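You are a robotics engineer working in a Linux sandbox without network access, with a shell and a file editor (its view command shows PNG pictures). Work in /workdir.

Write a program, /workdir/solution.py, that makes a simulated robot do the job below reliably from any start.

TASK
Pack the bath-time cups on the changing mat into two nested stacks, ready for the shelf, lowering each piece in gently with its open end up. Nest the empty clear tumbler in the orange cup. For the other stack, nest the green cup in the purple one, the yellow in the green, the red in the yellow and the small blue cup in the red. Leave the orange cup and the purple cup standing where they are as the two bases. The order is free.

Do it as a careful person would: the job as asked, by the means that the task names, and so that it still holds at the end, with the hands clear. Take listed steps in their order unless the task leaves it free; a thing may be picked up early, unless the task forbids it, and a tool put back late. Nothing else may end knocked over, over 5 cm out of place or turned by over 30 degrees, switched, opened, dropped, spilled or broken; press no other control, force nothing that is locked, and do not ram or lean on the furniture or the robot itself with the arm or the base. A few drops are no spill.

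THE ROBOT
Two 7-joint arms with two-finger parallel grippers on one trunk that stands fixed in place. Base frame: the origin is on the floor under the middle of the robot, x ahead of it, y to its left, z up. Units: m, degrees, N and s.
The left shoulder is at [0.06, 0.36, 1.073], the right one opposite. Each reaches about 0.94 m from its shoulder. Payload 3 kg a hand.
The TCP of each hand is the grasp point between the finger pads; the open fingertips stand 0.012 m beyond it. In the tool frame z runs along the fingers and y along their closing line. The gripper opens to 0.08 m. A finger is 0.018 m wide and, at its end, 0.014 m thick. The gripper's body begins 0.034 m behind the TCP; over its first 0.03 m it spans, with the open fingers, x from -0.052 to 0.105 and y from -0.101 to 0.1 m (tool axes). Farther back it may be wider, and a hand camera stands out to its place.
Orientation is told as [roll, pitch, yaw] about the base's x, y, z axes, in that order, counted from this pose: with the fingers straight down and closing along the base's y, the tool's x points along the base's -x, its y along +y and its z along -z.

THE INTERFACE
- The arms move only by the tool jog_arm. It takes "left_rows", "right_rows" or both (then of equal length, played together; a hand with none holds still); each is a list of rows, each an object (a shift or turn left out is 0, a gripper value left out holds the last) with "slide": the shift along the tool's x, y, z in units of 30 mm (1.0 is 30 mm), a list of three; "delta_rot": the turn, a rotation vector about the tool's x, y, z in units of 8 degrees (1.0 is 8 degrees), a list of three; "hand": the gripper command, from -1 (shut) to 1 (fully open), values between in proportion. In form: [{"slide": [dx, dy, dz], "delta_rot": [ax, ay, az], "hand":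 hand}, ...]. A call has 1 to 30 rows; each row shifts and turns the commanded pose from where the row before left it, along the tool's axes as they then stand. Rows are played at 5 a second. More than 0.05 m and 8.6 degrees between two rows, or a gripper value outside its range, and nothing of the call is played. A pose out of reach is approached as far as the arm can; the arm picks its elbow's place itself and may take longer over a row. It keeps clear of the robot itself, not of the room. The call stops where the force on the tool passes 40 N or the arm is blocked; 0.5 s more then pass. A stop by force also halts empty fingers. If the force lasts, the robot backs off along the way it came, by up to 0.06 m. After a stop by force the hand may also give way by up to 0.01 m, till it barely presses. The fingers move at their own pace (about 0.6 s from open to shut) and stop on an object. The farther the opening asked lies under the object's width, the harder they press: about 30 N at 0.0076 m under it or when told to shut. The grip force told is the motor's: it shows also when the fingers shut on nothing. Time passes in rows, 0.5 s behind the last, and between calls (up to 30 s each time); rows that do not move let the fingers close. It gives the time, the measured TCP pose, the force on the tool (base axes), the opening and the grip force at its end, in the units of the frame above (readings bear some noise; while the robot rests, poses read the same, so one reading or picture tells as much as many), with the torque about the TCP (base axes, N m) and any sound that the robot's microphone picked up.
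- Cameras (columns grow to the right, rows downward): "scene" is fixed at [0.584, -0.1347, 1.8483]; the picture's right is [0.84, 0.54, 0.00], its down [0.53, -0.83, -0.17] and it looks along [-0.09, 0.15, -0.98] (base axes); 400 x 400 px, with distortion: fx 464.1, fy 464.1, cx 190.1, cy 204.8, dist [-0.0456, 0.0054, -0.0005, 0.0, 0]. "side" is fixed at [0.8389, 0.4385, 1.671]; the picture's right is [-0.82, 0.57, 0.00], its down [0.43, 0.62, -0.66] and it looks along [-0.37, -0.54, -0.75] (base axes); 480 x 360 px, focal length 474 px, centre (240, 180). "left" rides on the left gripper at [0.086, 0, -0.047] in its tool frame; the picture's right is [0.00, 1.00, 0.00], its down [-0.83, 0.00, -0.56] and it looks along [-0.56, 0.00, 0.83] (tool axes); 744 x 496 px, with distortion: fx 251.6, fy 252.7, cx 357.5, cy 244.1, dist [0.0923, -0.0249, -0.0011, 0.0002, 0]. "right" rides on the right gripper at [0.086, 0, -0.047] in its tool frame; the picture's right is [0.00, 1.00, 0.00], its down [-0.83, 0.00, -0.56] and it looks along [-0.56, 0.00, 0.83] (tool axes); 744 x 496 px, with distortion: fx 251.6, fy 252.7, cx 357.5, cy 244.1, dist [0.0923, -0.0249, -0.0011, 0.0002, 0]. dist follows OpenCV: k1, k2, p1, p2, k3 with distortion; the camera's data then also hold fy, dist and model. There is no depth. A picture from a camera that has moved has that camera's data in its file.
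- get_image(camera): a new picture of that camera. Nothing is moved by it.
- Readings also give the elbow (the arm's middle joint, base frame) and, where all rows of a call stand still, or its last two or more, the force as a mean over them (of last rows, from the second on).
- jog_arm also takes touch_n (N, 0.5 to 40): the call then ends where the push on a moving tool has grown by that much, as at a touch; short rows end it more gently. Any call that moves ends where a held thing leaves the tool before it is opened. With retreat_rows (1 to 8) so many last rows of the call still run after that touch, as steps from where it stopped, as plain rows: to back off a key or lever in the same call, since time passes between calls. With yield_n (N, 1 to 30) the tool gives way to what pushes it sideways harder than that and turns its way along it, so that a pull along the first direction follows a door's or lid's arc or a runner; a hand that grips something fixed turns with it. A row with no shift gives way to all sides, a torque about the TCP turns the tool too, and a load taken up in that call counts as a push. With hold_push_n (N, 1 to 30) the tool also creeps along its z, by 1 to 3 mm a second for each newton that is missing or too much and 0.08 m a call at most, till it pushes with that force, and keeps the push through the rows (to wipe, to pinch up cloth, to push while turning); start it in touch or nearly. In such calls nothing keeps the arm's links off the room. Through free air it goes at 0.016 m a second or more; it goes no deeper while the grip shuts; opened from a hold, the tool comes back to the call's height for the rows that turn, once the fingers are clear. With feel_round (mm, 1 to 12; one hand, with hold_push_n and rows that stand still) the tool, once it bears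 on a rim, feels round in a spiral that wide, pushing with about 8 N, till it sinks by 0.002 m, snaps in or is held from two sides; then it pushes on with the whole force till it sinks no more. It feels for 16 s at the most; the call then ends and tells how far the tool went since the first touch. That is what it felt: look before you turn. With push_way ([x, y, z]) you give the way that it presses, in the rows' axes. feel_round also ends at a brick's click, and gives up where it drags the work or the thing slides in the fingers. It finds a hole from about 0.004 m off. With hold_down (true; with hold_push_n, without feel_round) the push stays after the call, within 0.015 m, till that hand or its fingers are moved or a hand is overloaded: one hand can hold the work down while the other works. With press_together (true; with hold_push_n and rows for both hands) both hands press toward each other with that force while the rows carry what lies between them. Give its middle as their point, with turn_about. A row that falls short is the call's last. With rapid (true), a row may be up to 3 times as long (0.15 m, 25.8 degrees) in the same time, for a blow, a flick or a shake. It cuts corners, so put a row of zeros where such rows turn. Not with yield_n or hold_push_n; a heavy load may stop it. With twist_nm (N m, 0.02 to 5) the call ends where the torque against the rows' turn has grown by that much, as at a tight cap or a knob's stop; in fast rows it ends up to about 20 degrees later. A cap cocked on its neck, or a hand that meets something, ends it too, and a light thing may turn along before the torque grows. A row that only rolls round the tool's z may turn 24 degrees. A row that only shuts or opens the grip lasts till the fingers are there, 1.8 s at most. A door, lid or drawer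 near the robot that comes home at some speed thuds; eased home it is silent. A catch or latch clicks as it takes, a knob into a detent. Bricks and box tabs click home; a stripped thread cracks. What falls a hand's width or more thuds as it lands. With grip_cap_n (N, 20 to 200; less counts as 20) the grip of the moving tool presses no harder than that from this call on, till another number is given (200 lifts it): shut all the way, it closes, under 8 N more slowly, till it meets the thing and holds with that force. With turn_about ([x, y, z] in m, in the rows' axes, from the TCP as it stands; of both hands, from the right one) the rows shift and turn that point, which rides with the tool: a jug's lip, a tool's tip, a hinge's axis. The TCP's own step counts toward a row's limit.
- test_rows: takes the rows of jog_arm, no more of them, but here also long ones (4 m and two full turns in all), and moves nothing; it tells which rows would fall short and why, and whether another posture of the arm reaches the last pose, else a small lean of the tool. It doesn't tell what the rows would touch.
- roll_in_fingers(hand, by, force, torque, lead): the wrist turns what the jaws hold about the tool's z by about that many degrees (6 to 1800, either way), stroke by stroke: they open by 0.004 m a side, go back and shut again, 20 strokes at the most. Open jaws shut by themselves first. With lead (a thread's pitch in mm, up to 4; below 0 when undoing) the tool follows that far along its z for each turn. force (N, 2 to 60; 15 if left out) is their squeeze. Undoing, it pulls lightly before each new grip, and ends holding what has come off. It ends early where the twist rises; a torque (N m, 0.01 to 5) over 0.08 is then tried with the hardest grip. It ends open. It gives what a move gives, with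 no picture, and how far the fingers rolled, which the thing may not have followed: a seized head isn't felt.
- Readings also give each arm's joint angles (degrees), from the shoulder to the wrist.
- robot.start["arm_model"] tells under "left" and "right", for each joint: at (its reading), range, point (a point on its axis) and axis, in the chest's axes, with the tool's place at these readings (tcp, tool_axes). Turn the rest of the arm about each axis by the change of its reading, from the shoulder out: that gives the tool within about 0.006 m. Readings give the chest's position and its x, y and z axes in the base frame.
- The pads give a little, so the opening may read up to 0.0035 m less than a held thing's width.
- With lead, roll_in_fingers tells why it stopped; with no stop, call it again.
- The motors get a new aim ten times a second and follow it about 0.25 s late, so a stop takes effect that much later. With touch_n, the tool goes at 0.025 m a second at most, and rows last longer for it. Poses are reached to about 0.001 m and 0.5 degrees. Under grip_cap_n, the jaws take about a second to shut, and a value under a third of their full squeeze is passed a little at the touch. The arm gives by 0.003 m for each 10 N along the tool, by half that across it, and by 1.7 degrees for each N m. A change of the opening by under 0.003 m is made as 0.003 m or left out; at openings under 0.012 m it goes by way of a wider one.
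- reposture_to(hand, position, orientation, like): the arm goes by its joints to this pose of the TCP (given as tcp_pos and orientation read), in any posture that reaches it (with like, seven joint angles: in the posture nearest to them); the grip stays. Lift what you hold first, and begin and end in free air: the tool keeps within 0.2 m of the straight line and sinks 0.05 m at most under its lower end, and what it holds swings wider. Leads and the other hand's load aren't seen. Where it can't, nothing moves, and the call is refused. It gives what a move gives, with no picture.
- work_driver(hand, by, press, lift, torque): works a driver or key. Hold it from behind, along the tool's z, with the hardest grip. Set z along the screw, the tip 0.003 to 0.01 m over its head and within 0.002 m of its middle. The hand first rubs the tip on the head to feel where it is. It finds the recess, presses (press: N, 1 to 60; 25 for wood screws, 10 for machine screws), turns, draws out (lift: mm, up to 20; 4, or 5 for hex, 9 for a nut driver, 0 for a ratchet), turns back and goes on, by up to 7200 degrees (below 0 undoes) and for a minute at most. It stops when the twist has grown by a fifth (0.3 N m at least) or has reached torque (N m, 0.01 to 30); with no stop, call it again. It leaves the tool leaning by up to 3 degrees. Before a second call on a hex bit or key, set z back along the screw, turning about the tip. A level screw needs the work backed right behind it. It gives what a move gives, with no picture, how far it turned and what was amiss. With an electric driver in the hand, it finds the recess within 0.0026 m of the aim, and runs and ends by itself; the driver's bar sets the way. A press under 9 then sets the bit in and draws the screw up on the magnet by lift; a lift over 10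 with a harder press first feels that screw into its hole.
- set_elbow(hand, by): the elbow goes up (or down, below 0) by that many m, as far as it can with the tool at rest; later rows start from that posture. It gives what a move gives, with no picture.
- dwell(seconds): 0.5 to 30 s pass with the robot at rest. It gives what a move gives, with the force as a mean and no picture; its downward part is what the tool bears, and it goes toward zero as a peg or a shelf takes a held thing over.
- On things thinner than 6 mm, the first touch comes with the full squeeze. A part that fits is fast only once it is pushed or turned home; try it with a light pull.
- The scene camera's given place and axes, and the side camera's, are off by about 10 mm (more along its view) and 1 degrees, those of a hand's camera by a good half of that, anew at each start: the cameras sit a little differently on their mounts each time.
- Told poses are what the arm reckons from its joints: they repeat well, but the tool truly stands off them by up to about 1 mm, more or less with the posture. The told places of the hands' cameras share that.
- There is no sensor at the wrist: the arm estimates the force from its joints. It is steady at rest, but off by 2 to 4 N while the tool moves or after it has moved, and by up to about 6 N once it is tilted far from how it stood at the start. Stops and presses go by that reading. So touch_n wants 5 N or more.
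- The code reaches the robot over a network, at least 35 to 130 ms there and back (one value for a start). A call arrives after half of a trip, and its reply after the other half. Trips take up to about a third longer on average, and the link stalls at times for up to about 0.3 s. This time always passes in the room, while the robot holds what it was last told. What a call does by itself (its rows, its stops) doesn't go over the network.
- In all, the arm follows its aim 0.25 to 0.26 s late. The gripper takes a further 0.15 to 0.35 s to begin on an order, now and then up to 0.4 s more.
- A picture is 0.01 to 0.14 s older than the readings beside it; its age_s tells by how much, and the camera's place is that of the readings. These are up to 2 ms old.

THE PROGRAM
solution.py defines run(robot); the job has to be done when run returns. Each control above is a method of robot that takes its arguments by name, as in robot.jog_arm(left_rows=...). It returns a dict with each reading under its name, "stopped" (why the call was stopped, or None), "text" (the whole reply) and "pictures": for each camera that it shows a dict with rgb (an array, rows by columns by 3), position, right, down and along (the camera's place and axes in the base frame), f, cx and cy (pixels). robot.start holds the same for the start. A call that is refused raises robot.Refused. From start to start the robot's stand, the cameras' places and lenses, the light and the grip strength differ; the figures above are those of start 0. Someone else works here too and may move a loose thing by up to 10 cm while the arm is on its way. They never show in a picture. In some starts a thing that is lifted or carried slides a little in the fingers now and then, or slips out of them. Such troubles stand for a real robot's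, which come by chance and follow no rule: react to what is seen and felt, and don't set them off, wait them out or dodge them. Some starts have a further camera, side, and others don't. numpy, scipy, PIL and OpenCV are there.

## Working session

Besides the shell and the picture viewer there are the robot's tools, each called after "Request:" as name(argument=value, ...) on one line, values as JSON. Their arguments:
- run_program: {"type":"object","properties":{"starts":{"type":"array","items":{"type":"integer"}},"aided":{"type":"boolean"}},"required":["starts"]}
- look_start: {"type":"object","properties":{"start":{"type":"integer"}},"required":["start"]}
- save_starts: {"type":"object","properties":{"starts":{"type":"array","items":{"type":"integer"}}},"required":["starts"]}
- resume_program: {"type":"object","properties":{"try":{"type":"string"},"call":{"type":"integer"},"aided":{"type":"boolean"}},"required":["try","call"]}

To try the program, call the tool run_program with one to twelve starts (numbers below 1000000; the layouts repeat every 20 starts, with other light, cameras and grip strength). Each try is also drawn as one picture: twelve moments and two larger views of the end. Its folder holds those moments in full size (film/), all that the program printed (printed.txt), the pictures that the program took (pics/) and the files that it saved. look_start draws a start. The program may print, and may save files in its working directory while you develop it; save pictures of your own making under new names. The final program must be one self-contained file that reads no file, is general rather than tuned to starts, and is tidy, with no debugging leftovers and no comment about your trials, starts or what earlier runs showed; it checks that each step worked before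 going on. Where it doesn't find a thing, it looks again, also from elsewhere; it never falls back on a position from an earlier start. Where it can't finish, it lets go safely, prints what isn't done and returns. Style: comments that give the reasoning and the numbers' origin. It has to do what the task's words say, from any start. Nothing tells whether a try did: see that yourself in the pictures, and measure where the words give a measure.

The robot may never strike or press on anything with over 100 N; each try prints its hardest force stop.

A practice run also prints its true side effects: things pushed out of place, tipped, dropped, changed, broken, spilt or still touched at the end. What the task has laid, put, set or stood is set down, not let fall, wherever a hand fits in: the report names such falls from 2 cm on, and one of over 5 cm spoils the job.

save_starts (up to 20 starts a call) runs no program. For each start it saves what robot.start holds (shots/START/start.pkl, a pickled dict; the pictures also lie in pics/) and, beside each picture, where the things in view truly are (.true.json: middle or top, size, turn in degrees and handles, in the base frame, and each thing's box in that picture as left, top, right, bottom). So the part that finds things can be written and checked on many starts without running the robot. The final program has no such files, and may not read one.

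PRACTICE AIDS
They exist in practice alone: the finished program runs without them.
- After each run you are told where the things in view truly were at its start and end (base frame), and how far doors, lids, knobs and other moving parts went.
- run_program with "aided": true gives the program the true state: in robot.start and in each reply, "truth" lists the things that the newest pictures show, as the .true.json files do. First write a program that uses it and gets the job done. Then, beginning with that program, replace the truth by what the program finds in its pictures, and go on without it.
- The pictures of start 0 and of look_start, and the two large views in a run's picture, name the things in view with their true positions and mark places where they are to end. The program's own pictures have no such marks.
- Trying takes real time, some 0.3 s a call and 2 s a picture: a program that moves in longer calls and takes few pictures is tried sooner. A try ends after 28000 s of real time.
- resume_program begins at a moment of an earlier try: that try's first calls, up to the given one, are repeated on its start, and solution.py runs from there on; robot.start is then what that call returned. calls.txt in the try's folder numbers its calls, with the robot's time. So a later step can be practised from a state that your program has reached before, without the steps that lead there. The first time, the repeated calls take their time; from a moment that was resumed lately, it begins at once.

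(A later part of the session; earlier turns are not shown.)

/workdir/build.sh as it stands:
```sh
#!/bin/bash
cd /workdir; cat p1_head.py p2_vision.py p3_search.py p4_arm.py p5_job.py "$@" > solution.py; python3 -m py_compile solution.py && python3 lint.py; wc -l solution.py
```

Request:
run_program(starts=[100,101,111,102,104,114,105,107,117,118,110,119])

```text
start 100: the program ran to its end; ended at 164 s after 135 calls; force stops 0; side effects: none; picture: runs/019_start100/film.png
truly, at the start (base frame, m): toothbrush glass middle [0.615, -0.148, 0.982], turned -45.0 degrees; stacking cup middle [0.742, 0.092, 0.949], turned -45.0 degrees; stacking cup middle [0.573, 0.064, 0.949], turned -45.0 degrees; stacking cup middle [0.658, 0.007, 0.949], turned -45.0 degrees; stacking cup middle [0.714, -0.078, 0.949], turned -45.0 degrees; stacking cup middle [0.509, -0.028, 0.949], turned -45.0 degrees; stacking cup middle [0.573, -0.078, 0.949], turned -45.0 degrees; changing mat middle [0.746, 0.1, 0.949], turned -42.0 degrees; wash corner light switch middle [0.664, -0.613, 1.12], turned to 7.0 degrees (shut -7.0, open 7.0)
truly, at the end (base frame, m): toothbrush glass middle [0.743, 0.091, 0.986], turned -45.0 degrees; stacking cup middle [0.742, 0.092, 0.949], turned -45.0 degrees; stacking cup middle [0.657, 0.007, 0.959], turned -25.0 degrees; stacking cup middle [0.657, 0.007, 0.949], turned -45.0 degrees; stacking cup middle [0.658, 0.007, 0.969], turned -45.0 degrees; stacking cup middle [0.658, 0.007, 0.978], turned -45.0 degrees; stacking cup middle [0.658, 0.007, 0.988], turned -44.0 degrees; changing mat middle [0.746, 0.1, 0.949], turned -42.0 degrees
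truly, parts that move: wash corner light switch turns from -7 (shut) to 7 (open) degrees: 7 at the start, 7 to 7 on the way, 7 at the end; baby powder flip cap turns from 0 (shut) to 150 (open) degrees: -0 at the start, -0 to -0 on the way, -0 at the end; cold water stop valve handle turns from 0 (shut) to 90 (open) degrees: 90 at the start, 90 to 90 on the way, 90 at the end; baby lotion flip cap turns from 0 (shut) to 150 (open) degrees: -0 at the start, -0 to -0 on the way, -0 at the end; water heater stop valve handle turns from 0 (shut) to 90 (open) degrees: 90 at the start, 90 to 90 on the way, 90 at the end
Both stacks are nested.

start 101: the program ran to its end; ended at 175 s after 136 calls; force stops 0; side effects: none; picture: runs/019_start101/film.png
truly, at the start (base frame, m): toothbrush glass middle [0.28, -0.49, 0.982], turned -90.0 degrees; stacking cup middle [0.54, -0.41, 0.949], turned -90.0 degrees; stacking cup middle [0.4, -0.31, 0.949], turned -90.0 degrees; stacking cup middle [0.42, -0.41, 0.949], turned -90.0 degrees; stacking cup middle [0.4, -0.51, 0.949], turned -90.0 degrees; stacking cup middle [0.29, -0.33, 0.949], turned -90.0 degrees; stacking cup middle [0.3, -0.41, 0.949], turned -90.0 degrees; changing mat middle [0.548, -0.407, 0.949], turned -87.0 degrees; toothpaste dispenser tongue middle [0.892, -0.078, 1.206], slid to -0.0 (shut 0.0, open 0.016); face serum pump middle [0.881, 0.005, 1.083], slid to -0.0 (shut 0.0, open 0.014)
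truly, at the end (base frame, m): toothbrush glass middle [0.543, -0.413, 0.986], turned -90.0 degrees; stacking cup middle [0.54, -0.41, 0.949], turned -90.0 degrees; stacking cup middle [0.42, -0.41, 0.959], turned -92.0 degrees; stacking cup middle [0.42, -0.41, 0.949], turned -90.0 degrees; stacking cup middle [0.42, -0.41, 0.968], turned -89.0 degrees; stacking cup middle [0.42, -0.409, 0.978], turned -90.0 degrees; stacking cup middle [0.42, -0.41, 0.988], turned -89.0 degrees; changing mat middle [0.548, -0.407, 0.949], turned -87.0 degrees; basin tap lever middle [0.754, 0.258, 1.071], turned to -0.0 degrees (shut 0.0, open 22.0); lid middle [0.54, -0.782, 0.983], turned -90.0 degrees; baby powder bottle middle [0.67, -0.7, 0.954], turned -90.0 degrees
truly, parts that move: toothpaste dispenser tongue slides from 0 (shut) to 16 (open) mm: -0 at the start, -0 to -0 on the way, -0 at the end; face serum pump slides from 0 (shut) to 14 (open) mm: -0 at the start, -0 to -0 on the way, -0 at the end; basin tap lever turns from 0 (shut) to 22 (open) degrees: -0 at the start, -0 to -0 on the way, -0 at the end; basin tap heat collar turns from -45 (shut) to 45 (open) degrees: 0 at the start, 0 to 0 on the way, 0 at the end
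Both stacks are nested.

start 111: the program ran to its end; ended at 159 s after 135 calls; force stops 0; side effects: none; picture: runs/019_start111/film.png
truly, at the start (base frame, m): toothbrush glass middle [0.63, -0.09, 0.982], turned -90.0 degrees; stacking cup middle [0.89, -0.01, 0.949], turned -90.0 degrees; stacking cup middle [0.75, 0.09, 0.949], turned -90.0 degrees; stacking cup middle [0.77, -0.01, 0.949], turned -90.0 degrees; stacking cup middle [0.75, -0.11, 0.949], turned -90.0 degrees; stacking cup middle [0.64, 0.07, 0.949], turned -90.0 degrees; stacking cup middle [0.65, -0.01, 0.949], turned -90.0 degrees; water heater stop valve handle middle [0.953, -0.377, 1.231], turned to 90.0 degrees (shut 0.0, open 90.0)
truly, at the end (base frame, m): toothbrush glass middle [0.892, -0.01, 0.986], turned -90.0 degrees; stacking cup middle [0.89, -0.01, 0.949], turned -90.0 degrees; stacking cup middle [0.77, -0.01, 0.959], turned -141.0 degrees; stacking cup middle [0.77, -0.01, 0.949], turned -90.0 degrees; stacking cup middle [0.77, -0.01, 0.969], turned -110.0 degrees; stacking cup middle [0.77, -0.01, 0.978], turned -80.0 degrees; stacking cup middle [0.77, -0.01, 0.988], turned -90.0 degrees; wash corner light switch middle [0.336, -0.453, 1.12], turned to 7.0 degrees (shut -7.0, open 7.0); laundry light switch middle [0.336, -0.489, 1.12], turned to 7.0 degrees (shut -7.0, open 7.0); changing mat middle [0.898, -0.007, 0.949], turned -87.0 degrees
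truly, parts that move: water heater stop valve handle turns from 0 (shut) to 90 (open) degrees: 90 at the start, 90 to 90 on the way, 90 at the end; washing machine start button slides from 0 (shut) to 2 (open) mm: -0 at the start, -0 to -0 on the way, -0 at the end; baby powder flip cap turns from 0 (shut) to 150 (open) degrees: -0 at the start, -0 to -0 on the way, -0 at the end; cold water stop valve handle turns from 0 (shut) to 90 (open) degrees: 90 at the start, 90 to 90 on the way, 90 at the end; baby lotion flip cap turns from 0 (shut) to 150 (open) degrees: -0 at the start, -0 to -0 on the way, -0 at the end; wash corner light switch turns from -7 (shut) to 7 (open) degrees: 7 at the start, 7 to 7 on the way, 7 at the end; laundry light switch turns from -7 (shut) to 7 (open) degrees: 7 at the start, 7 to 7 on the way, 7 at the end
Both stacks are nested.

start 102: the program ran to its end; ended at 159 s after 135 calls; force stops 0; side effects: none; picture: runs/019_start102/film.png
truly, at the start (base frame, m): toothbrush glass middle [0.58, -0.113, 0.982], turned -45.0 degrees; stacking cup middle [0.707, 0.127, 0.949], turned -45.0 degrees; stacking cup middle [0.537, 0.099, 0.949], turned -45.0 degrees; stacking cup middle [0.622, 0.042, 0.949], turned -45.0 degrees; stacking cup middle [0.679, -0.042, 0.949], turned -45.0 degrees; stacking cup middle [0.474, 0.007, 0.949], turned -45.0 degrees; stacking cup middle [0.537, -0.042, 0.949], turned -45.0 degrees; changing mat middle [0.711, 0.135, 0.949], turned -42.0 degrees; wash corner light switch middle [0.629, -0.577, 1.12], turned to 7.0 degrees (shut -7.0, open 7.0)
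truly, at the end (base frame, m): toothbrush glass middle [0.709, 0.127, 0.986], turned -45.0 degrees; stacking cup middle [0.707, 0.127, 0.949], turned -45.0 degrees; stacking cup middle [0.623, 0.042, 0.959], turned -45.0 degrees; stacking cup middle [0.623, 0.042, 0.949], turned -45.0 degrees; stacking cup middle [0.623, 0.042, 0.968], turned -45.0 degrees; stacking cup middle [0.623, 0.042, 0.978], turned -45.0 degrees; stacking cup middle [0.623, 0.042, 0.988], turned -45.0 degrees; changing mat middle [0.711, 0.135, 0.949], turned -42.0 degrees
truly, parts that move: wash corner light switch turns from -7 (shut) to 7 (open) degrees: 7 at the start, 7 to 7 on the way, 7 at the end; baby powder flip cap turns from 0 (shut) to 150 (open) degrees: -0 at the start, -0 to -0 on the way, -0 at the end; cold water stop valve handle turns from 0 (shut) to 90 (open) degrees: 90 at the start, 90 to 90 on the way, 90 at the end; baby lotion flip cap turns from 0 (shut) to 150 (open) degrees: -0 at the start, -0 to -0 on the way, -0 at the end
Both stacks are nested.

start 104: the program ran to its end; ended at 161 s after 135 calls; force stops 0; side effects: none; picture: runs/019_start104/film.png
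truly, at the start (base frame, m): toothbrush glass middle [0.28, -0.49, 0.982], turned -90.0 degrees; stacking cup middle [0.54, -0.41, 0.949], turned -90.0 degrees; stacking cup middle [0.4, -0.31, 0.949], turned -90.0 degrees; stacking cup middle [0.42, -0.41, 0.949], turned -90.0 degrees; stacking cup middle [0.4, -0.51, 0.949], turned -90.0 degrees; stacking cup middle [0.29, -0.33, 0.949], turned -90.0 degrees; stacking cup middle [0.3, -0.41, 0.949], turned -90.0 degrees; changing mat middle [0.548, -0.407, 0.949], turned -87.0 degrees; toothpaste dispenser tongue middle [0.892, -0.078, 1.206], slid to -0.0 (shut 0.0, open 0.016); water heater stop valve handle middle [0.603, -0.776, 1.231], turned to 90.0 degrees (shut 0.0, open 90.0); basin tap lever middle [0.754, 0.258, 1.071], turned to -0.0 degrees (shut 0.0, open 22.0); face serum pump middle [0.881, 0.005, 1.083], slid to -0.0 (shut 0.0, open 0.014)
truly, at the end (base frame, m): toothbrush glass middle [0.542, -0.412, 0.986], turned -90.0 degrees; stacking cup middle [0.54, -0.41, 0.949], turned -90.0 degrees; stacking cup middle [0.42, -0.41, 0.959], turned -90.0 degrees; stacking cup middle [0.42, -0.41, 0.949], turned -90.0 degrees; stacking cup middle [0.42, -0.41, 0.968], turned -90.0 degrees; stacking cup middle [0.421, -0.41, 0.978], turned -90.0 degrees; stacking cup middle [0.421, -0.41, 0.988], turned -89.0 degrees; changing mat middle [0.548, -0.407, 0.949], turned -87.0 degrees; baby powder flip cap middle [0.669, -0.7, 1.014], turned to -0.0 degrees (shut 0.0, open 150.0); lid middle [0.54, -0.782, 0.983], turned -90.0 degrees
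truly, parts that move: toothpaste dispenser tongue slides from 0 (shut) to 16 (open) mm: -0 at the start, -0 to -0 on the way, -0 at the end; water heater stop valve handle turns from 0 (shut) to 90 (open) degrees: 90 at the start, 90 to 90 on the way, 90 at the end; basin tap lever turns from 0 (shut) to 22 (open) degrees: -0 at the start, -0 to -0 on the way, -0 at the end; face serum pump slides from 0 (shut) to 14 (open) mm: -0 at the start, -0 to -0 on the way, -0 at the end; basin tap heat collar turns from -45 (shut) to 45 (open) degrees: 0 at the start, 0 to 0 on the way, 0 at the end; baby powder flip cap turns from 0 (shut) to 150 (open) degrees: -0 at the start, -0 to -0 on the way, -0 at the end; cold water stop valve handle turns from 0 (shut) to 90 (open) degrees: 90 at the start, 90 to 90 on the way, 90 at the end
Both stacks are nested.

start 114: the program ran to its end; ended at 202 s after 200 calls; force stops 0; side effects: none; picture: runs/019_start114/film.png
truly, at the start (base frame, m): toothbrush glass middle [0.63, -0.09, 0.982], turned -90.0 degrees; stacking cup middle [0.89, -0.01, 0.949], turned -90.0 degrees; stacking cup middle [0.75, 0.09, 0.949], turned -90.0 degrees; stacking cup middle [0.77, -0.01, 0.949], turned -90.0 degrees; stacking cup middle [0.75, -0.11, 0.949], turned -90.0 degrees; stacking cup middle [0.64, 0.07, 0.949], turned -90.0 degrees; stacking cup middle [0.65, -0.01, 0.949], turned -90.0 degrees
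truly, at the end (base frame, m): toothbrush glass middle [0.895, -0.01, 0.986], turned -89.0 degrees; stacking cup middle [0.891, -0.01, 0.949], turned -90.0 degrees; stacking cup middle [0.77, -0.011, 0.959], turned -161.0 degrees; stacking cup middle [0.77, -0.011, 0.949], turned -90.0 degrees; stacking cup middle [0.77, -0.011, 0.969], turned -109.0 degrees; stacking cup middle [0.77, -0.011, 0.978], turned -81.0 degrees; stacking cup middle [0.77, -0.011, 0.988], turned -90.0 degrees; wash corner light switch middle [0.336, -0.453, 1.12], turned to 7.0 degrees (shut -7.0, open 7.0); laundry light switch middle [0.336, -0.489, 1.12], turned to 7.0 degrees (shut -7.0, open 7.0); changing mat middle [0.898, -0.007, 0.949], turned -87.0 degrees
truly, parts that move: washing machine start button slides from 0 (shut) to 2 (open) mm: -0 at the start, -0 to -0 on the way, -0 at the end; baby powder flip cap turns from 0 (shut) to 150 (open) degrees: -0 at the start, -0 to -0 on the way, -0 at the end; cold water stop valve handle turns from 0 (shut) to 90 (open) degrees: 90 at the start, 90 to 90 on the way, 90 at the end; water heater stop valve handle turns from 0 (shut) to 90 (open) degrees: 90 at the start, 90 to 90 on the way, 90 at the end; baby lotion flip cap turns from 0 (shut) to 150 (open) degrees: -0 at the start, -0 to -0 on the way, -0 at the end; wash corner light switch turns from -7 (shut) to 7 (open) degrees: 7 at the start, 7 to 7 on the way, 7 at the end; laundry light switch turns from -7 (shut) to 7 (open) degrees: 7 at the start, 7 to 7 on the way, 7 at the end
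the fingers don't get round the tumbler piece
Both stacks are nested.

start 105: the program ran to its end; ended at 165 s after 140 calls; force stops 0; side effects: none; picture: runs/019_start105/film.png
truly, at the start (base frame, m): toothbrush glass middle [0.58, -0.113, 0.982], turned -45.0 degrees; stacking cup middle [0.707, 0.127, 0.949], turned -45.0 degrees; stacking cup middle [0.537, 0.099, 0.949], turned -45.0 degrees; stacking cup middle [0.622, 0.042, 0.949], turned -45.0 degrees; stacking cup middle [0.679, -0.042, 0.949], turned -45.0 degrees; stacking cup middle [0.474, 0.007, 0.949], turned -45.0 degrees; stacking cup middle [0.537, -0.042, 0.949], turned -45.0 degrees; changing mat middle [0.711, 0.135, 0.949], turned -42.0 degrees; lid middle [0.97, -0.136, 0.983], turned -45.0 degrees
truly, at the end (base frame, m): toothbrush glass middle [0.707, 0.126, 0.986], turned -45.0 degrees; stacking cup middle [0.707, 0.127, 0.949], turned -45.0 degrees; stacking cup middle [0.623, 0.042, 0.959], turned -44.0 degrees; stacking cup middle [0.623, 0.042, 0.949], turned -45.0 degrees; stacking cup middle [0.624, 0.042, 0.968], turned -44.0 degrees; stacking cup middle [0.624, 0.042, 0.978], turned -45.0 degrees; stacking cup middle [0.624, 0.042, 0.988], turned -45.0 degrees; changing mat middle [0.711, 0.135, 0.949], turned -42.0 degrees; wash corner light switch middle [0.629, -0.577, 1.12], turned to 7.0 degrees (shut -7.0, open 7.0); baby powder flip cap middle [1.004, 0.014, 1.014], turned to -0.0 degrees (shut 0.0, open 150.0)
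truly, parts that move: baby powder flip cap turns from 0 (shut) to 150 (open) degrees: -0 at the start, -0 to -0 on the way, -0 at the end; wash corner light switch turns from -7 (shut) to 7 (open) degrees: 7 at the start, 7 to 7 on the way, 7 at the end; cold water stop valve handle turns from 0 (shut) to 90 (open) degrees: 90 at the start, 90 to 90 on the way, 90 at the end
Both stacks are nested.

start 107: the program ran to its end; ended at 183 s after 150 calls; force stops 0; side effects: none; picture: runs/019_start107/film.png
truly, at the start (base frame, m): toothbrush glass middle [0.28, -0.49, 0.982], turned -90.0 degrees; stacking cup middle [0.54, -0.41, 0.949], turned -90.0 degrees; stacking cup middle [0.4, -0.31, 0.949], turned -90.0 degrees; stacking cup middle [0.42, -0.41, 0.949], turned -90.0 degrees; stacking cup middle [0.4, -0.51, 0.949], turned -90.0 degrees; stacking cup middle [0.29, -0.33, 0.949], turned -90.0 degrees; stacking cup middle [0.3, -0.41, 0.949], turned -90.0 degrees; changing mat middle [0.548, -0.407, 0.949], turned -87.0 degrees; toothpaste dispenser tongue middle [0.892, -0.078, 1.206], slid to -0.0 (shut 0.0, open 0.016)
truly, at the end (base frame, m): toothbrush glass middle [0.543, -0.411, 0.986], turned -90.0 degrees; stacking cup middle [0.54, -0.41, 0.949], turned -90.0 degrees; stacking cup middle [0.415, -0.415, 0.959], turned -88.0 degrees; stacking cup middle [0.415, -0.414, 0.949], turned -88.0 degrees; stacking cup middle [0.415, -0.415, 0.968], turned -89.0 degrees; stacking cup middle [0.415, -0.415, 0.978], turned -90.0 degrees; stacking cup middle [0.415, -0.415, 0.988], turned -90.0 degrees; changing mat middle [0.548, -0.407, 0.949], turned -87.0 degrees; lid middle [0.54, -0.782, 0.983], turned -90.0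 degrees; patterned hand towel middle [0.53, 0.65, 1.201], its own corners [[0.404, 0.651, 1.012], [0.661, 0.637, 1.016], [0.655, 0.644, 1.045], [0.405, 0.656, 1.049]], 5% lying open
truly, parts that move: toothpaste dispenser tongue slides from 0 (shut) to 16 (open) mm: -0 at the start, -0 to -0 on the way, -0 at the end; basin tap lever turns from 0 (shut) to 22 (open) degrees: -0 at the start, -0 to -0 on the way, -0 at the end; basin tap heat collar turns from -45 (shut) to 45 (open) degrees: 0 at the start, 0 to 0 on the way, 0 at the end; cold water stop valve handle turns from 0 (shut) to 90 (open) degrees: 90 at the start, 90 to 90 on the way, 90 at the end; baby powder flip cap turns from 0 (shut) to 150 (open) degrees: -0 at the start, -0 to -0 on the way, -0 at the end
the yellow piece doesn't sit in the green cup
Both stacks are nested.

start 117: the program ran to its end; ended at 159 s after 135 calls; force stops 0; side effects: none; picture: runs/019_start117/film.png
truly, at the start (base frame, m): toothbrush glass middle [0.63, -0.09, 0.982], turned -90.0 degrees; stacking cup middle [0.89, -0.01, 0.949], turned -90.0 degrees; stacking cup middle [0.75, 0.09, 0.949], turned -90.0 degrees; stacking cup middle [0.77, -0.01, 0.949], turned -90.0 degrees; stacking cup middle [0.75, -0.11, 0.949], turned -90.0 degrees; stacking cup middle [0.64, 0.07, 0.949], turned -90.0 degrees; stacking cup middle [0.65, -0.01, 0.949], turned -90.0 degrees; water heater stop valve handle middle [0.953, -0.377, 1.231], turned to 90.0 degrees (shut 0.0, open 90.0); lid middle [0.89, -0.382, 0.983], turned -90.0 degrees; barrier cream tub middle [0.89, -0.382, 0.94], turned -90.0 degrees; baby powder flip cap middle [1.019, -0.3, 1.014], turned to -0.0 degrees (shut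 0.0, open 150.0); cold water stop valve handle middle [1.001, -0.377, 1.023], turned to 90.0 degrees (shut 0.0, open 90.0)
truly, at the end (base frame, m): toothbrush glass middle [0.892, -0.01, 0.986], turned -90.0 degrees; stacking cup middle [0.89, -0.01, 0.949], turned -90.0 degrees; stacking cup middle [0.771, -0.01, 0.959], turned -152.0 degrees; stacking cup middle [0.771, -0.01, 0.949], turned -90.0 degrees; stacking cup middle [0.771, -0.01, 0.969], turned -109.0 degrees; stacking cup middle [0.771, -0.01, 0.978], turned -90.0 degrees; stacking cup middle [0.771, -0.01, 0.988], turned -90.0 degrees; wash corner light switch middle [0.336, -0.453, 1.12], turned to 7.0 degrees (shut -7.0, open 7.0); laundry light switch middle [0.336, -0.489, 1.12], turned to 7.0 degrees (shut -7.0, open 7.0); changing mat middle [0.898, -0.007, 0.949], turned -87.0 degrees
truly, parts that move: water heater stop valve handle turns from 0 (shut) to 90 (open) degrees: 90 at the start, 90 to 90 on the way, 90 at the end; baby powder flip cap turns from 0 (shut) to 150 (open) degrees: -0 at the start, -0 to -0 on the way, -0 at the end; cold water stop valve handle turns from 0 (shut) to 90 (open) degrees: 90 at the start, 90 to 90 on the way, 90 at the end; washing machine start button slides from 0 (shut) to 2 (open) mm: -0 at the start, -0 to -0 on the way, -0 at the end; baby lotion flip cap turns from 0 (shut) to 150 (open) degrees: -0 at the start, -0 to -0 on the way, -0 at the end; wash corner light switch turns from -7 (shut) to 7 (open) degrees: 7 at the start, 7 to 7 on the way, 7 at the end; laundry light switch turns from -7 (shut) to 7 (open) degrees: 7 at the start, 7 to 7 on the way, 7 at the end
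Both stacks are nested.

start 118: the program ran to its end; ended at 170 s after 135 calls; force stops 0; side effects: none; picture: runs/019_start118/film.png
truly, at the start (base frame, m): toothbrush glass middle [0.58, -0.113, 0.982], turned -45.0 degrees; stacking cup middle [0.707, 0.128, 0.949], turned -45.0 degrees; stacking cup middle [0.537, 0.099, 0.949], turned -45.0 degrees; stacking cup middle [0.622, 0.043, 0.949], turned -45.0 degrees; stacking cup middle [0.679, -0.042, 0.949], turned -45.0 degrees; stacking cup middle [0.474, 0.007, 0.949], turned -45.0 degrees; stacking cup middle [0.537, -0.042, 0.949], turned -45.0 degrees; toothpaste dispenser tongue middle [0.721, 0.611, 1.206], slid to -0.0 (shut 0.0, open 0.016); face serum pump middle [0.655, 0.662, 1.083], slid to -0.0 (shut 0.0, open 0.014); changing mat middle [0.711, 0.135, 0.949], turned -42.0 degrees; washing machine cord middle [0.987, 0.47, 1.222]; face serum bottle middle [0.655, 0.663, 1.015], turned -25.0 degrees; lid middle [0.97, -0.135, 0.983], turned -45.0 degrees
truly, at the end (base frame, m): toothbrush glass middle [0.709, 0.126, 0.986], turned -44.0 degrees; stacking cup middle [0.707, 0.128, 0.949], turned -45.0 degrees; stacking cup middle [0.624, 0.043, 0.959], turned -35.0 degrees; stacking cup middle [0.624, 0.043, 0.949], turned -45.0 degrees; stacking cup middle [0.624, 0.043, 0.968], turned -45.0 degrees; stacking cup middle [0.624, 0.043, 0.978], turned -42.0 degrees; stacking cup middle [0.624, 0.043, 0.988], turned -44.0 degrees; changing mat middle [0.711, 0.135, 0.949], turned -42.0 degrees; wash corner light switch middle [0.629, -0.577, 1.12], turned to 7.0 degrees (shut -7.0, open 7.0)
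truly, parts that move: toothpaste dispenser tongue slides from 0 (shut) to 16 (open) mm: -0 at the start, -0 to -0 on the way, -0 at the end; face serum pump slides from 0 (shut) to 14 (open) mm: -0 at the start, -0 to -0 on the way, -0 at the end; baby powder flip cap turns from 0 (shut) to 150 (open) degrees: -0 at the start, -0 to -0 on the way, -0 at the end; cold water stop valve handle turns from 0 (shut) to 90 (open) degrees: 90 at the start, 90 to 90 on the way, 90 at the end; baby lotion flip cap turns from 0 (shut) to 150 (open) degrees: -0 at the start, -0 to -0 on the way, -0 at the end; wash corner light switch turns from -7 (shut) to 7 (open) degrees: 7 at the start, 7 to 7 on the way, 7 at the end
Both stacks are nested.

start 110: the program ran to its end; ended at 166 s after 136 calls; force stops 0; side effects: none; picture: runs/019_start110/film.png
truly, at the start (base frame, m): toothbrush glass middle [0.28, -0.49, 0.982], turned -90.0 degrees; stacking cup middle [0.54, -0.41, 0.949], turned -90.0 degrees; stacking cup middle [0.4, -0.31, 0.949], turned -90.0 degrees; stacking cup middle [0.42, -0.41, 0.949], turned -90.0 degrees; stacking cup middle [0.4, -0.51, 0.949], turned -90.0 degrees; stacking cup middle [0.29, -0.33, 0.949], turned -90.0 degrees; stacking cup middle [0.3, -0.41, 0.949], turned -90.0 degrees; changing mat middle [0.548, -0.407, 0.949], turned -87.0 degrees; baby powder flip cap middle [0.669, -0.7, 1.014], turned to -0.0 degrees (shut 0.0, open 150.0); lid middle [0.54, -0.782, 0.983], turned -90.0 degrees; cold water stop valve handle middle [0.651, -0.776, 1.023], turned to 90.0 degrees (shut 0.0, open 90.0); baby powder bottle middle [0.67, -0.7, 0.954], turned -90.0 degrees; barrier cream tub middle [0.54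, -0.782, 0.94], turned -90.0 degrees; toothpaste dispenser tongue middle [0.892, -0.078, 1.206], slid to -0.0 (shut 0.0, open 0.016); toothpaste tube middle [0.905, -0.078, 1.333], turned -90.0 degrees; lid middle [0.675, -0.77, 0.939], turned -60.0 degrees
truly, at the end (base frame, m): toothbrush glass middle [0.542, -0.409, 0.986], turned -91.0 degrees; stacking cup middle [0.54, -0.41, 0.949], turned -90.0 degrees; stacking cup middle [0.422, -0.41, 0.959], turned -91.0 degrees; stacking cup middle [0.422, -0.41, 0.949], turned -90.0 degrees; stacking cup middle [0.422, -0.41, 0.968], turned -90.0 degrees; stacking cup middle [0.422, -0.411, 0.978], turned -90.0 degrees; stacking cup middle [0.422, -0.41, 0.988], turned -90.0 degrees; changing mat middle [0.548, -0.407, 0.949], turned -87.0 degrees; lid middle [0.54, -0.782, 0.983], turned -90.0 degrees; patterned hand towel middle [0.53, 0.649, 1.201], its own corners [[0.404, 0.651, 1.012], [0.661, 0.637, 1.016], [0.656, 0.644, 1.045], [0.405, 0.656, 1.049]], 5% lying open
truly, parts that move: baby powder flip cap turns from 0 (shut) to 150 (open) degrees: -0 at the start, -0 to -0 on the way, -0 at the end; cold water stop valve handle turns from 0 (shut) to 90 (open) degrees: 90 at the start, 90 to 90 on the way, 90 at the end; toothpaste dispenser tongue slides from 0 (shut) to 16 (open) mm: -0 at the start, -0 to -0 on the way, -0 at the end; basin tap lever turns from 0 (shut) to 22 (open) degrees: -0 at the start, -0 to -0 on the way, -0 at the end; basin tap heat collar turns from -45 (shut) to 45 (open) degrees: 0 at the start, 0 to 0 on the way, 0 at the end
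Both stacks are nested.

start 119: the program ran to its end; ended at 161 s after 135 calls; force stops 0; side effects: none; picture: runs/019_start119/film.png
truly, at the start (base frame, m): toothbrush glass middle [0.58, -0.113, 0.982], turned -45.0 degrees; stacking cup middle [0.707, 0.128, 0.949], turned -45.0 degrees; stacking cup middle [0.537, 0.099, 0.949], turned -45.0 degrees; stacking cup middle [0.622, 0.043, 0.949], turned -45.0 degrees; stacking cup middle [0.679, -0.042, 0.949], turned -45.0 degrees; stacking cup middle [0.474, 0.007, 0.949], turned -45.0 degrees; stacking cup middle [0.537, -0.042, 0.949], turned -45.0 degrees; toothpaste dispenser tongue middle [0.721, 0.611, 1.206], slid to -0.0 (shut 0.0, open 0.016); changing mat middle [0.711, 0.135, 0.949], turned -42.0 degrees; face serum pump middle [0.655, 0.662, 1.083], slid to -0.0 (shut 0.0, open 0.014)
truly, at the end (base frame, m): toothbrush glass middle [0.709, 0.128, 0.986], turned -44.0 degrees; stacking cup middle [0.707, 0.128, 0.949], turned -45.0 degrees; stacking cup middle [0.624, 0.042, 0.959], turned -45.0 degrees; stacking cup middle [0.624, 0.042, 0.949], turned -45.0 degrees; stacking cup middle [0.624, 0.043, 0.968], turned -45.0 degrees; stacking cup middle [0.625, 0.043, 0.978], turned -44.0 degrees; stacking cup middle [0.625, 0.043, 0.988], turned -45.0 degrees; changing mat middle [0.711, 0.135, 0.949], turned -42.0 degrees; wash corner light switch middle [0.629, -0.577, 1.12], turned to 7.0 degrees (shut -7.0, open 7.0); baby powder flip cap middle [1.004, 0.014, 1.014], turned to -0.0 degrees (shut 0.0, open 150.0)
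truly, parts that move: toothpaste dispenser tongue slides from 0 (shut) to 16 (open) mm: -0 at the start, -0 to -0 on the way, -0 at the end; face serum pump slides from 0 (shut) to 14 (open) mm: -0 at the start, -0 to -0 on the way, -0 at the end; baby powder flip cap turns from 0 (shut) to 150 (open) degrees: -0 at the start, -0 to -0 on the way, -0 at the end; cold water stop valve handle turns from 0 (shut) to 90 (open) degrees: 90 at the start, 90 to 90 on the way, 90 at the end; baby lotion flip cap turns from 0 (shut) to 150 (open) degrees: -0 at the start, -0 to -0 on the way, -0 at the end; wash corner light switch turns from -7 (shut) to 7 (open) degrees: 7 at the start, 7 to 7 on the way, 7 at the end
Both stacks are nested.
```

```bash
cd /workdir && cp solution.py final_019.py && ./build.sh devlog.py && ls runs/019_start114 runs/019_start114/pics | head -30; sed -n 18,75p runs/019_start114/calls.txt | cut -c1-110
```

```text
1414 solution.py
runs/019_start114:
calls.txt
film
film.png
pics
printed.txt
solution.py

runs/019_start114/pics:
000_left.json
000_left.png
000_right.json
000_right.png
000_scene.json
000_scene.png
000_side.json
000_side.png
009_left.json
009_left.png
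012_left.json
012_left.png
016_left.json
016_left.png
019_left.json
019_left.png
025_left.json
025_left.png
028_left.json
028_left.png
033_left.json
18 28.2 s test_rows
19 31.6 s jog_arm
20 32.3 s jog_arm
21 32.4 s get_image
22 34.4 s jog_arm
23 34.5 s get_image
24 34.9 s test_rows
25 35.0 s test_rows
26 36.1 s jog_arm
27 36.9 s jog_arm
28 36.9 s get_image
29 37.4 s test_rows
30 37.5 s test_rows
31 38.6 s jog_arm
32 39.4 s jog_arm
33 39.4 s get_image
34 41.2 s jog_arm
35 41.3 s get_image
36 41.8 s test_rows
37 41.9 s test_rows
38 43.0 s jog_arm
39 43.8 s jog_arm
40 43.8 s get_image
41 44.3 s test_rows
42 44.4 s test_rows
43 45.5 s jog_arm
44 46.3 s jog_arm
45 46.3 s get_image
46 48.1 s jog_arm
47 48.2 s get_image
48 48.6 s test_rows
49 48.7 s test_rows
50 49.9 s jog_arm
51 50.6 s jog_arm
52 50.7 s get_image
53 52.1 s jog_arm
54 52.8 s jog_arm
55 52.9 s test_rows
56 56.7 s jog_arm
57 56.8 s get_image
58 56.9 s test_rows
59 59.4 s jog_arm
60 59.5 s get_image
61 59.6 s test_rows
62 62.5 s jog_arm
63 62.6 s get_image
64 62.7 s test_rows
65 65.2 s jog_arm
66 65.3 s get_image
67 67.5 s test_rows
68 67.6 s test_rows
69 72.0 s jog_arm
70 72.7 s jog_arm
71 72.8 s get_image
72 74.8 s jog_arm
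73 74.9 s get_image
74 75.3 s test_rows
75 75.4 s test_rows
```

Request:
run_program(starts=[114,107], aided=true)

```text
start 114: the program ran to its end; ended at 208 s after 205 calls; force stops 0; side effects: none; picture: runs/020_start114/film.png
truly, at the start (base frame, m): toothbrush glass middle [0.63, -0.09, 0.982], turned -90.0 degrees; stacking cup middle [0.89, -0.01, 0.949], turned -90.0 degrees; stacking cup middle [0.75, 0.09, 0.949], turned -90.0 degrees; stacking cup middle [0.77, -0.01, 0.949], turned -90.0 degrees; stacking cup middle [0.75, -0.11, 0.949], turned -90.0 degrees; stacking cup middle [0.64, 0.07, 0.949], turned -90.0 degrees; stacking cup middle [0.65, -0.01, 0.949], turned -90.0 degrees
truly, at the end (base frame, m): toothbrush glass middle [0.896, -0.011, 0.986], turned -90.0 degrees; stacking cup middle [0.892, -0.01, 0.949], turned -90.0 degrees; stacking cup middle [0.77, -0.01, 0.959], turned -79.0 degrees; stacking cup middle [0.77, -0.01, 0.949], turned -90.0 degrees; stacking cup middle [0.771, -0.01, 0.968], turned -110.0 degrees; stacking cup middle [0.771, -0.011, 0.978], turned -80.0 degrees; stacking cup middle [0.771, -0.011, 0.988], turned -90.0 degrees; wash corner light switch middle [0.336, -0.453, 1.12], turned to 7.0 degrees (shut -7.0, open 7.0); laundry light switch middle [0.336, -0.489, 1.12], turned to 7.0 degrees (shut -7.0, open 7.0); changing mat middle [0.898, -0.007, 0.949], turned -87.0 degrees
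truly, parts that move: washing machine start button slides from 0 (shut) to 2 (open) mm: -0 at the start, -0 to -0 on the way, -0 at the end; baby powder flip cap turns from 0 (shut) to 150 (open) degrees: -0 at the start, -0 to -0 on the way, -0 at the end; cold water stop valve handle turns from 0 (shut) to 90 (open) degrees: 90 at the start, 90 to 90 on the way, 90 at the end; water heater stop valve handle turns from 0 (shut) to 90 (open) degrees: 90 at the start, 90 to 90 on the way, 90 at the end; baby lotion flip cap turns from 0 (shut) to 150 (open) degrees: -0 at the start, -0 to -0 on the way, -0 at the end; wash corner light switch turns from -7 (shut) to 7 (open) degrees: 7 at the start, 7 to 7 on the way, 7 at the end; laundry light switch turns from -7 (shut) to 7 (open) degrees: 7 at the start, 7 to 7 on the way, 7 at the end
the fingers don't get round the tumbler piece
Both stacks are nested.

start 107: the program ran to its end; ended at 168 s after 137 calls; force stops 0; side effects: none; picture: runs/020_start107/film.png
truly, at the start (base frame, m): toothbrush glass middle [0.28, -0.49, 0.982], turned -90.0 degrees; stacking cup middle [0.54, -0.41, 0.949], turned -90.0 degrees; stacking cup middle [0.4, -0.31, 0.949], turned -90.0 degrees; stacking cup middle [0.42, -0.41, 0.949], turned -90.0 degrees; stacking cup middle [0.4, -0.51, 0.949], turned -90.0 degrees; stacking cup middle [0.29, -0.33, 0.949], turned -90.0 degrees; stacking cup middle [0.3, -0.41, 0.949], turned -90.0 degrees; changing mat middle [0.548, -0.407, 0.949], turned -87.0 degrees; toothpaste dispenser tongue middle [0.892, -0.078, 1.206], slid to -0.0 (shut 0.0, open 0.016)
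truly, at the end (base frame, m): toothbrush glass middle [0.543, -0.411, 0.986], turned -89.0 degrees; stacking cup middle [0.54, -0.41, 0.949], turned -90.0 degrees; stacking cup middle [0.419, -0.414, 0.959], turned -82.0 degrees; stacking cup middle [0.419, -0.414, 0.949], turned -92.0 degrees; stacking cup middle [0.419, -0.414, 0.968], turned -90.0 degrees; stacking cup middle [0.419, -0.414, 0.978], turned -91.0 degrees; stacking cup middle [0.419, -0.414, 0.988], turned -89.0 degrees; changing mat middle [0.548, -0.407, 0.949], turned -87.0 degrees; lid middle [0.54, -0.782, 0.983], turned -90.0 degrees; patterned hand towel middle [0.53, 0.65, 1.201], its own corners [[0.404, 0.651, 1.012], [0.661, 0.637, 1.016], [0.655, 0.644, 1.045], [0.405, 0.656, 1.049]], 5% lying open
truly, parts that move: toothpaste dispenser tongue slides from 0 (shut) to 16 (open) mm: -0 at the start, -0 to -0 on the way, -0 at the end; basin tap lever turns from 0 (shut) to 22 (open) degrees: -0 at the start, -0 to -0 on the way, -0 at the end; basin tap heat collar turns from -45 (shut) to 45 (open) degrees: 0 at the start, 0 to 0 on the way, 0 at the end; baby powder flip cap turns from 0 (shut) to 150 (open) degrees: -0 at the start, -0 to -0 on the way, -0 at the end
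Both stacks are nested.
```

```bash
cd /workdir && sed -n 1,190p runs/020_start114/log.txt | grep -E "TRUE tumb|jog|-> \[<|!!|look [0-9]|-> \[-?0" | sed 's/  */ /g; s/E \[.*//' | cut -c1-110 | head -90
```

```text
 jog 3.9 1 <S [0.5171, -0.2314, 1.2469] h-0 t-0> gap 0.0799 0.1 
 jog 11.4 32 <S [0.3606, -0.2511, 1.2469] h-0 t-0> gap 0.0799 0.0 
 jog 12.1 1 <S [0.5926, 0.2623, 1.2747] h-0 t-0> gap 0.0799 0.1 
 jog 15.6 14 <S [0.6845, 0.058, 1.1099] h-78 t-10> gap 0.0799 0.0 
 TRUE tumbler foot [0.63, -0.09, 0.9295] tilt 0
 look 0
 jog 18.3 10 <S [0.6431, 0.053, 1.1099] h-27 t10> gap 0.0799 0.0 
 look 1
 jog 21.4 12 <S [0.6594, 0.0259, 1.1119] h32 t-15> gap 0.0799 0.0 
 look 2
 jog 24.1 10 <S [0.5967, 0.0787, 1.1426] h-18 t-25> gap 0.0799 0.1 
 look 3
 -> [<tumbler [0.8879, -0.0102, 0.933] lean 0> 0.0381] (0.4s)
 -> [<tumbler [0.6312, -0.091, 0.928] lean 0> 0.3104] (1.7s)
 jog 31.5 14 <S [0.5912, -0.0566, 1.0683] h-40 t55> gap 0.0799 0.1 
 jog 32.2 1 <S [0.5913, -0.0566, 1.068] h-40 t55> gap 0.0799 0.1 
 -> [<S [0.6312, -0.091, 1.031] h-40 t55> <S [0.8934, -0.0097, 1.036] h-40 t55>] (0.2s)
 look 4
 -> [<tumbler [0.6357, -0.092, 0.928] lean 0> 0.2446] (0.1s)
 -> [<tumbler [0.6357, -0.092, 0.928] lean 0> 0.2446] (0.1s)
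 -> [0.0045, -0.001, 0.0] (0.3s)
 jog 34.4 6 <S [0.6103, -0.0709, 1.0542] h-40 t55> gap 0.0799 0.0 
 look 5
 -> [<tumbler [0.6297, -0.088, 0.928] lean 0> 0.3401] (0.1s)
 -> [<tumbler [0.6297, -0.088, 0.928] lean 0> 0.3401] (0.1s)
 -> [-0.006, 0.004, 0.0] (0.3s)
 jog 36.1 3 <S [0.5885, -0.0534, 1.0685] h-40 t55> gap 0.0799 0.1 
 jog 36.9 1 <S [0.5885, -0.0534, 1.0686] h-40 t55> gap 0.0799 0.1 
 -> [<S [0.6297, -0.088, 1.031] h-40 t55> <S [0.8943, -0.0095, 1.036] h-40 t55>] (0.2s)
 look 6
 -> [<tumbler [0.6352, -0.092, 0.928] lean 0> 0.2931] (0.1s)
 -> [<tumbler [0.6352, -0.092, 0.928] lean 0> 0.2931] (0.1s)
 -> [0.0055, -0.004, 0.0] (0.3s)
 jog 38.6 3 <S [0.5945, -0.058, 1.0685] h-40 t55> gap 0.0799 0.0 
 jog 39.4 1 <S [0.5944, -0.058, 1.0684] h-40 t55> gap 0.0799 0.0 
 -> [<S [0.6352, -0.092, 1.031] h-40 t55> <S [0.8945, -0.0095, 1.036] h-40 t55>] (0.1s)
 look 7
 -> [<tumbler [0.6352, -0.092, 0.928] lean 0> 0.2609] (0.1s)
 -> [<tumbler [0.6352, -0.092, 0.928] lean 0> 0.2609] (0.1s)
 -> [0.0, 0.0, 0.0] (0.2s)
 jog 41.2 5 <S [0.6103, -0.0708, 1.0535] h-40 t55> gap 0.0799 0.0 
 look 8
 -> [<tumbler [0.6292, -0.0885, 0.928] lean 0> 0.3419] (0.1s)
 -> [<tumbler [0.6292, -0.0885, 0.928] lean 0> 0.3419] (0.1s)
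 -> [-0.006, 0.0035, 0.0] (0.3s)
 jog 43.0 3 <S [0.5876, -0.0545, 1.0689] h-40 t55> gap 0.0799 0.2 
 jog 43.8 1 <S [0.5877, -0.0545, 1.0689] h-40 t55> gap 0.0799 0.1 
 -> [<S [0.6292, -0.0885, 1.031] h-40 t55> <S [0.8951, -0.0093, 1.036] h-40 t55>] (0.2s)
 look 9
 -> [<tumbler [0.6352, -0.092, 0.928] lean 0> 0.2797] (0.1s)
 -> [<tumbler [0.6352, -0.092, 0.928] lean 0> 0.2797] (0.1s)
 -> [0.006, -0.0035, 0.0] (0.3s)
 jog 45.5 3 <S [0.5949, -0.0573, 1.068] h-40 t55> gap 0.0799 0.1 
 jog 46.3 1 <S [0.5948, -0.0575, 1.0679] h-40 t55> gap 0.0799 0.0 
 -> [<S [0.6352, -0.092, 1.031] h-40 t55> <S [0.8952, -0.0093, 1.036] h-40 t55>] (0.2s)
 look 10
 -> [<tumbler [0.6347, -0.092, 0.928] lean 0> 0.2687] (0.1s)
 -> [<tumbler [0.6347, -0.092, 0.928] lean 0> 0.2687] (0.1s)
 -> [-0.0005, 0.0, 0.0] (0.3s)
 jog 48.2 5 <S [0.6091, -0.071, 1.0545] h-40 t55> gap 0.0799 0.0 
 look 11
 -> [<tumbler [0.6297, -0.0885, 0.928] lean 0> 0.3361] (0.1s)
 -> [<tumbler [0.6297, -0.0885, 0.928] lean 0> 0.3361] (0.1s)
 -> [-0.005, 0.0035, 0.0] (0.3s)
 jog 49.9 3 <S [0.5886, -0.0541, 1.0678] h-40 t55> gap 0.0799 0.0 
 jog 50.7 1 <S [0.5886, -0.0541, 1.0678] h-40 t55> gap 0.0799 0.1 
 -> [<S [0.6297, -0.0885, 1.031] h-40 t55> <S [0.8956, -0.0092, 1.036] h-40 t55>] (0.1s)
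 look 12
 -> [<tumbler [0.6357, -0.092, 0.928] lean 0> 0.2758] (0.1s)
 -> [<tumbler [0.6357, -0.092, 0.928] lean 0> 0.2758] (0.1s)
 -> [0.006, -0.0035, 0.0] (0.3s)
 jog 52.4 4 <S [0.5889, -0.0546, 1.1282] h-40 t55> gap 0.0799 0.0 
 jog 53.1 1 <S [0.5888, -0.0546, 1.1282] h-40 t55> gap 0.0799 0.2 
 jog 56.9 14 <S [0.6183, -0.046, 1.1128] h-88 t-10> gap 0.0799 0.1 
 look 13
 jog 59.6 10 <S [0.5455, -0.0206, 1.1136] h-38 t10> gap 0.0799 0.1 
 look 14
 jog 62.7 12 <S [0.6037, -0.0863, 1.1151] h22 t-15> gap 0.0799 0.0 
 look 15
 jog 65.4 10 <S [0.5352, -0.0108, 1.1459] h-28 t-25> gap 0.0799 0.0 
 look 16
 -> [<tumbler [0.8864, -0.007, 0.933] lean 0> 0.0244] (0.3s)
 -> [<tumbler [0.6317, -0.0905, 0.928] lean 0> 0.3237] (1.6s)
 jog 72.3 14 <S [0.5913, -0.0552, 1.0689] h-40 t55> gap 0.0799 0.1 
 jog 73.0 1 <S [0.5913, -0.0553, 1.0688] h-40 t55> gap 0.0799 0.2 
 -> [<S [0.6317, -0.0905, 1.031] h-40 t55> <S [0.8949, -0.0095, 1.036] h-40 t55>] (0.2s)
 look 17
 -> [<tumbler [0.6352, -0.092, 0.928] lean 0> 0.2887] (0.1s)
 -> [<tumbler [0.6352, -0.092, 0.928] lean 0> 0.2887] (0.1s)
 -> [0.0035, -0.0015, 0.0] (0.3s)
```

```bash
cd /workdir && grep -E "see_to|TRUE|hold |lower_in|feel_to|let_go|!!" runs/020_start107/log.txt | sed 's/  */ /g; s/E \[.*//' | cut -c1-110 | sed -n 24,75p
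```

```text
 see_to [ green]
 feel_to [ <S [0.401, -0.3107, 0.9872] h-50 t-5> 0.0050]
 feel_to [ <S [0.3998, -0.3096, 0.9655] h-50 t-5> 0.0040]
 hold [ <green [0.3995, -0.3097, 0.9275] lean 0>]
 TRUE green foot [0.401, -0.309, 0.955] tilt 0
 hold [ <green [0.3998, -0.3092, 0.9539] lean 1>]
 lower_in [ green <S [0.4191, -0.4108, 0.9755] h-40 t-5>]
 TRUE green foot [0.421, -0.412, 0.989] tilt 0
 hold [ <green [0.4199, -0.4119, 0.9876] lean 1>]
 feel_to [ <S [0.4194, -0.4101, 0.9817] h-40 t-5> 0.0030]
 TRUE green foot [0.421, -0.41, 0.946] tilt 0
 hold [ <green [0.4196, -0.4098, 0.945] lean 2>]
 let_go []
 TRUE green foot [0.418, -0.413, 0.94] tilt 1
 TRUE purple foot [0.418, -0.414, 0.929] tilt 0
 see_to [ yellow]
 feel_to [ <S [0.399, -0.5094, 0.9865] h-50 t0> 0.0050]
 feel_to [ <S [0.3989, -0.5093, 0.9655] h-50 t0> 0.0040]
 hold [ <yellow [0.3988, -0.5094, 0.9275] lean 0>]
 TRUE yellow foot [0.4, -0.511, 0.954] tilt 0
 hold [ <yellow [0.3985, -0.5099, 0.9535] lean 1>]
 lower_in [ yellow <S [0.4187, -0.4131, 0.9855] h-50 t0>]
 TRUE yellow foot [0.419, -0.413, 0.997] tilt 0
 hold [ <yellow [0.4172, -0.4115, 0.9968] lean 1>]
 feel_to [ <S [0.4184, -0.4131, 0.991] h-50 t-0> 0.0030]
 TRUE green foot [0.419, -0.414, 0.939] tilt 0
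 TRUE yellow foot [0.42, -0.414, 0.954] tilt 0
 hold [ <yellow [0.421, -0.4164, 0.9528] lean 0>]
 let_go []
 TRUE yellow foot [0.419, -0.414, 0.949] tilt 1
 see_to [ red]
 feel_to [ <S [0.2991, -0.3356, 0.9892] h-30 t-25> 0.0050]
 feel_to [ <S [0.2896, -0.3303, 0.9655] h-30 t-25> 0.0040]
 hold [ <red [0.2901, -0.3304, 0.9275] lean 0>]
 TRUE red foot [0.289, -0.331, 0.954] tilt 0
 hold [ <red [0.2894, -0.3307, 0.9533] lean 1>]
 lower_in [ red <S [0.4186, -0.414, 0.9955] h-30 t-25>]
 TRUE red foot [0.419, -0.414, 1.009] tilt 1
 hold [ <red [0.4182, -0.4137, 1.0086] lean 2>]
 feel_to [ <S [0.419, -0.4149, 1.0037] h-30 t-25> 0.0030]
 TRUE red foot [0.42, -0.415, 0.968] tilt 1
 hold [ <red [0.4182, -0.414, 0.9684] lean 1>]
 let_go []
 TRUE red foot [0.419, -0.414, 0.959] tilt 0
 see_to [ blue]
 feel_to [ <S [0.3079, -0.4117, 0.9889] h-10 t-20> 0.0050]
 feel_to [ <S [0.2999, -0.4102, 0.9655] h-10 t-20> 0.0040]
 hold [ <blue [0.3002, -0.4102, 0.9275] lean 0>]
 TRUE blue foot [0.299, -0.41, 0.954] tilt 0
 hold [ <blue [0.2979, -0.4107, 0.9535] lean 3>]
 lower_in [ blue <S [0.418, -0.4136, 1.0055] h-10 t-20>]
 TRUE blue foot [0.421, -0.413, 1.018] tilt 0
```

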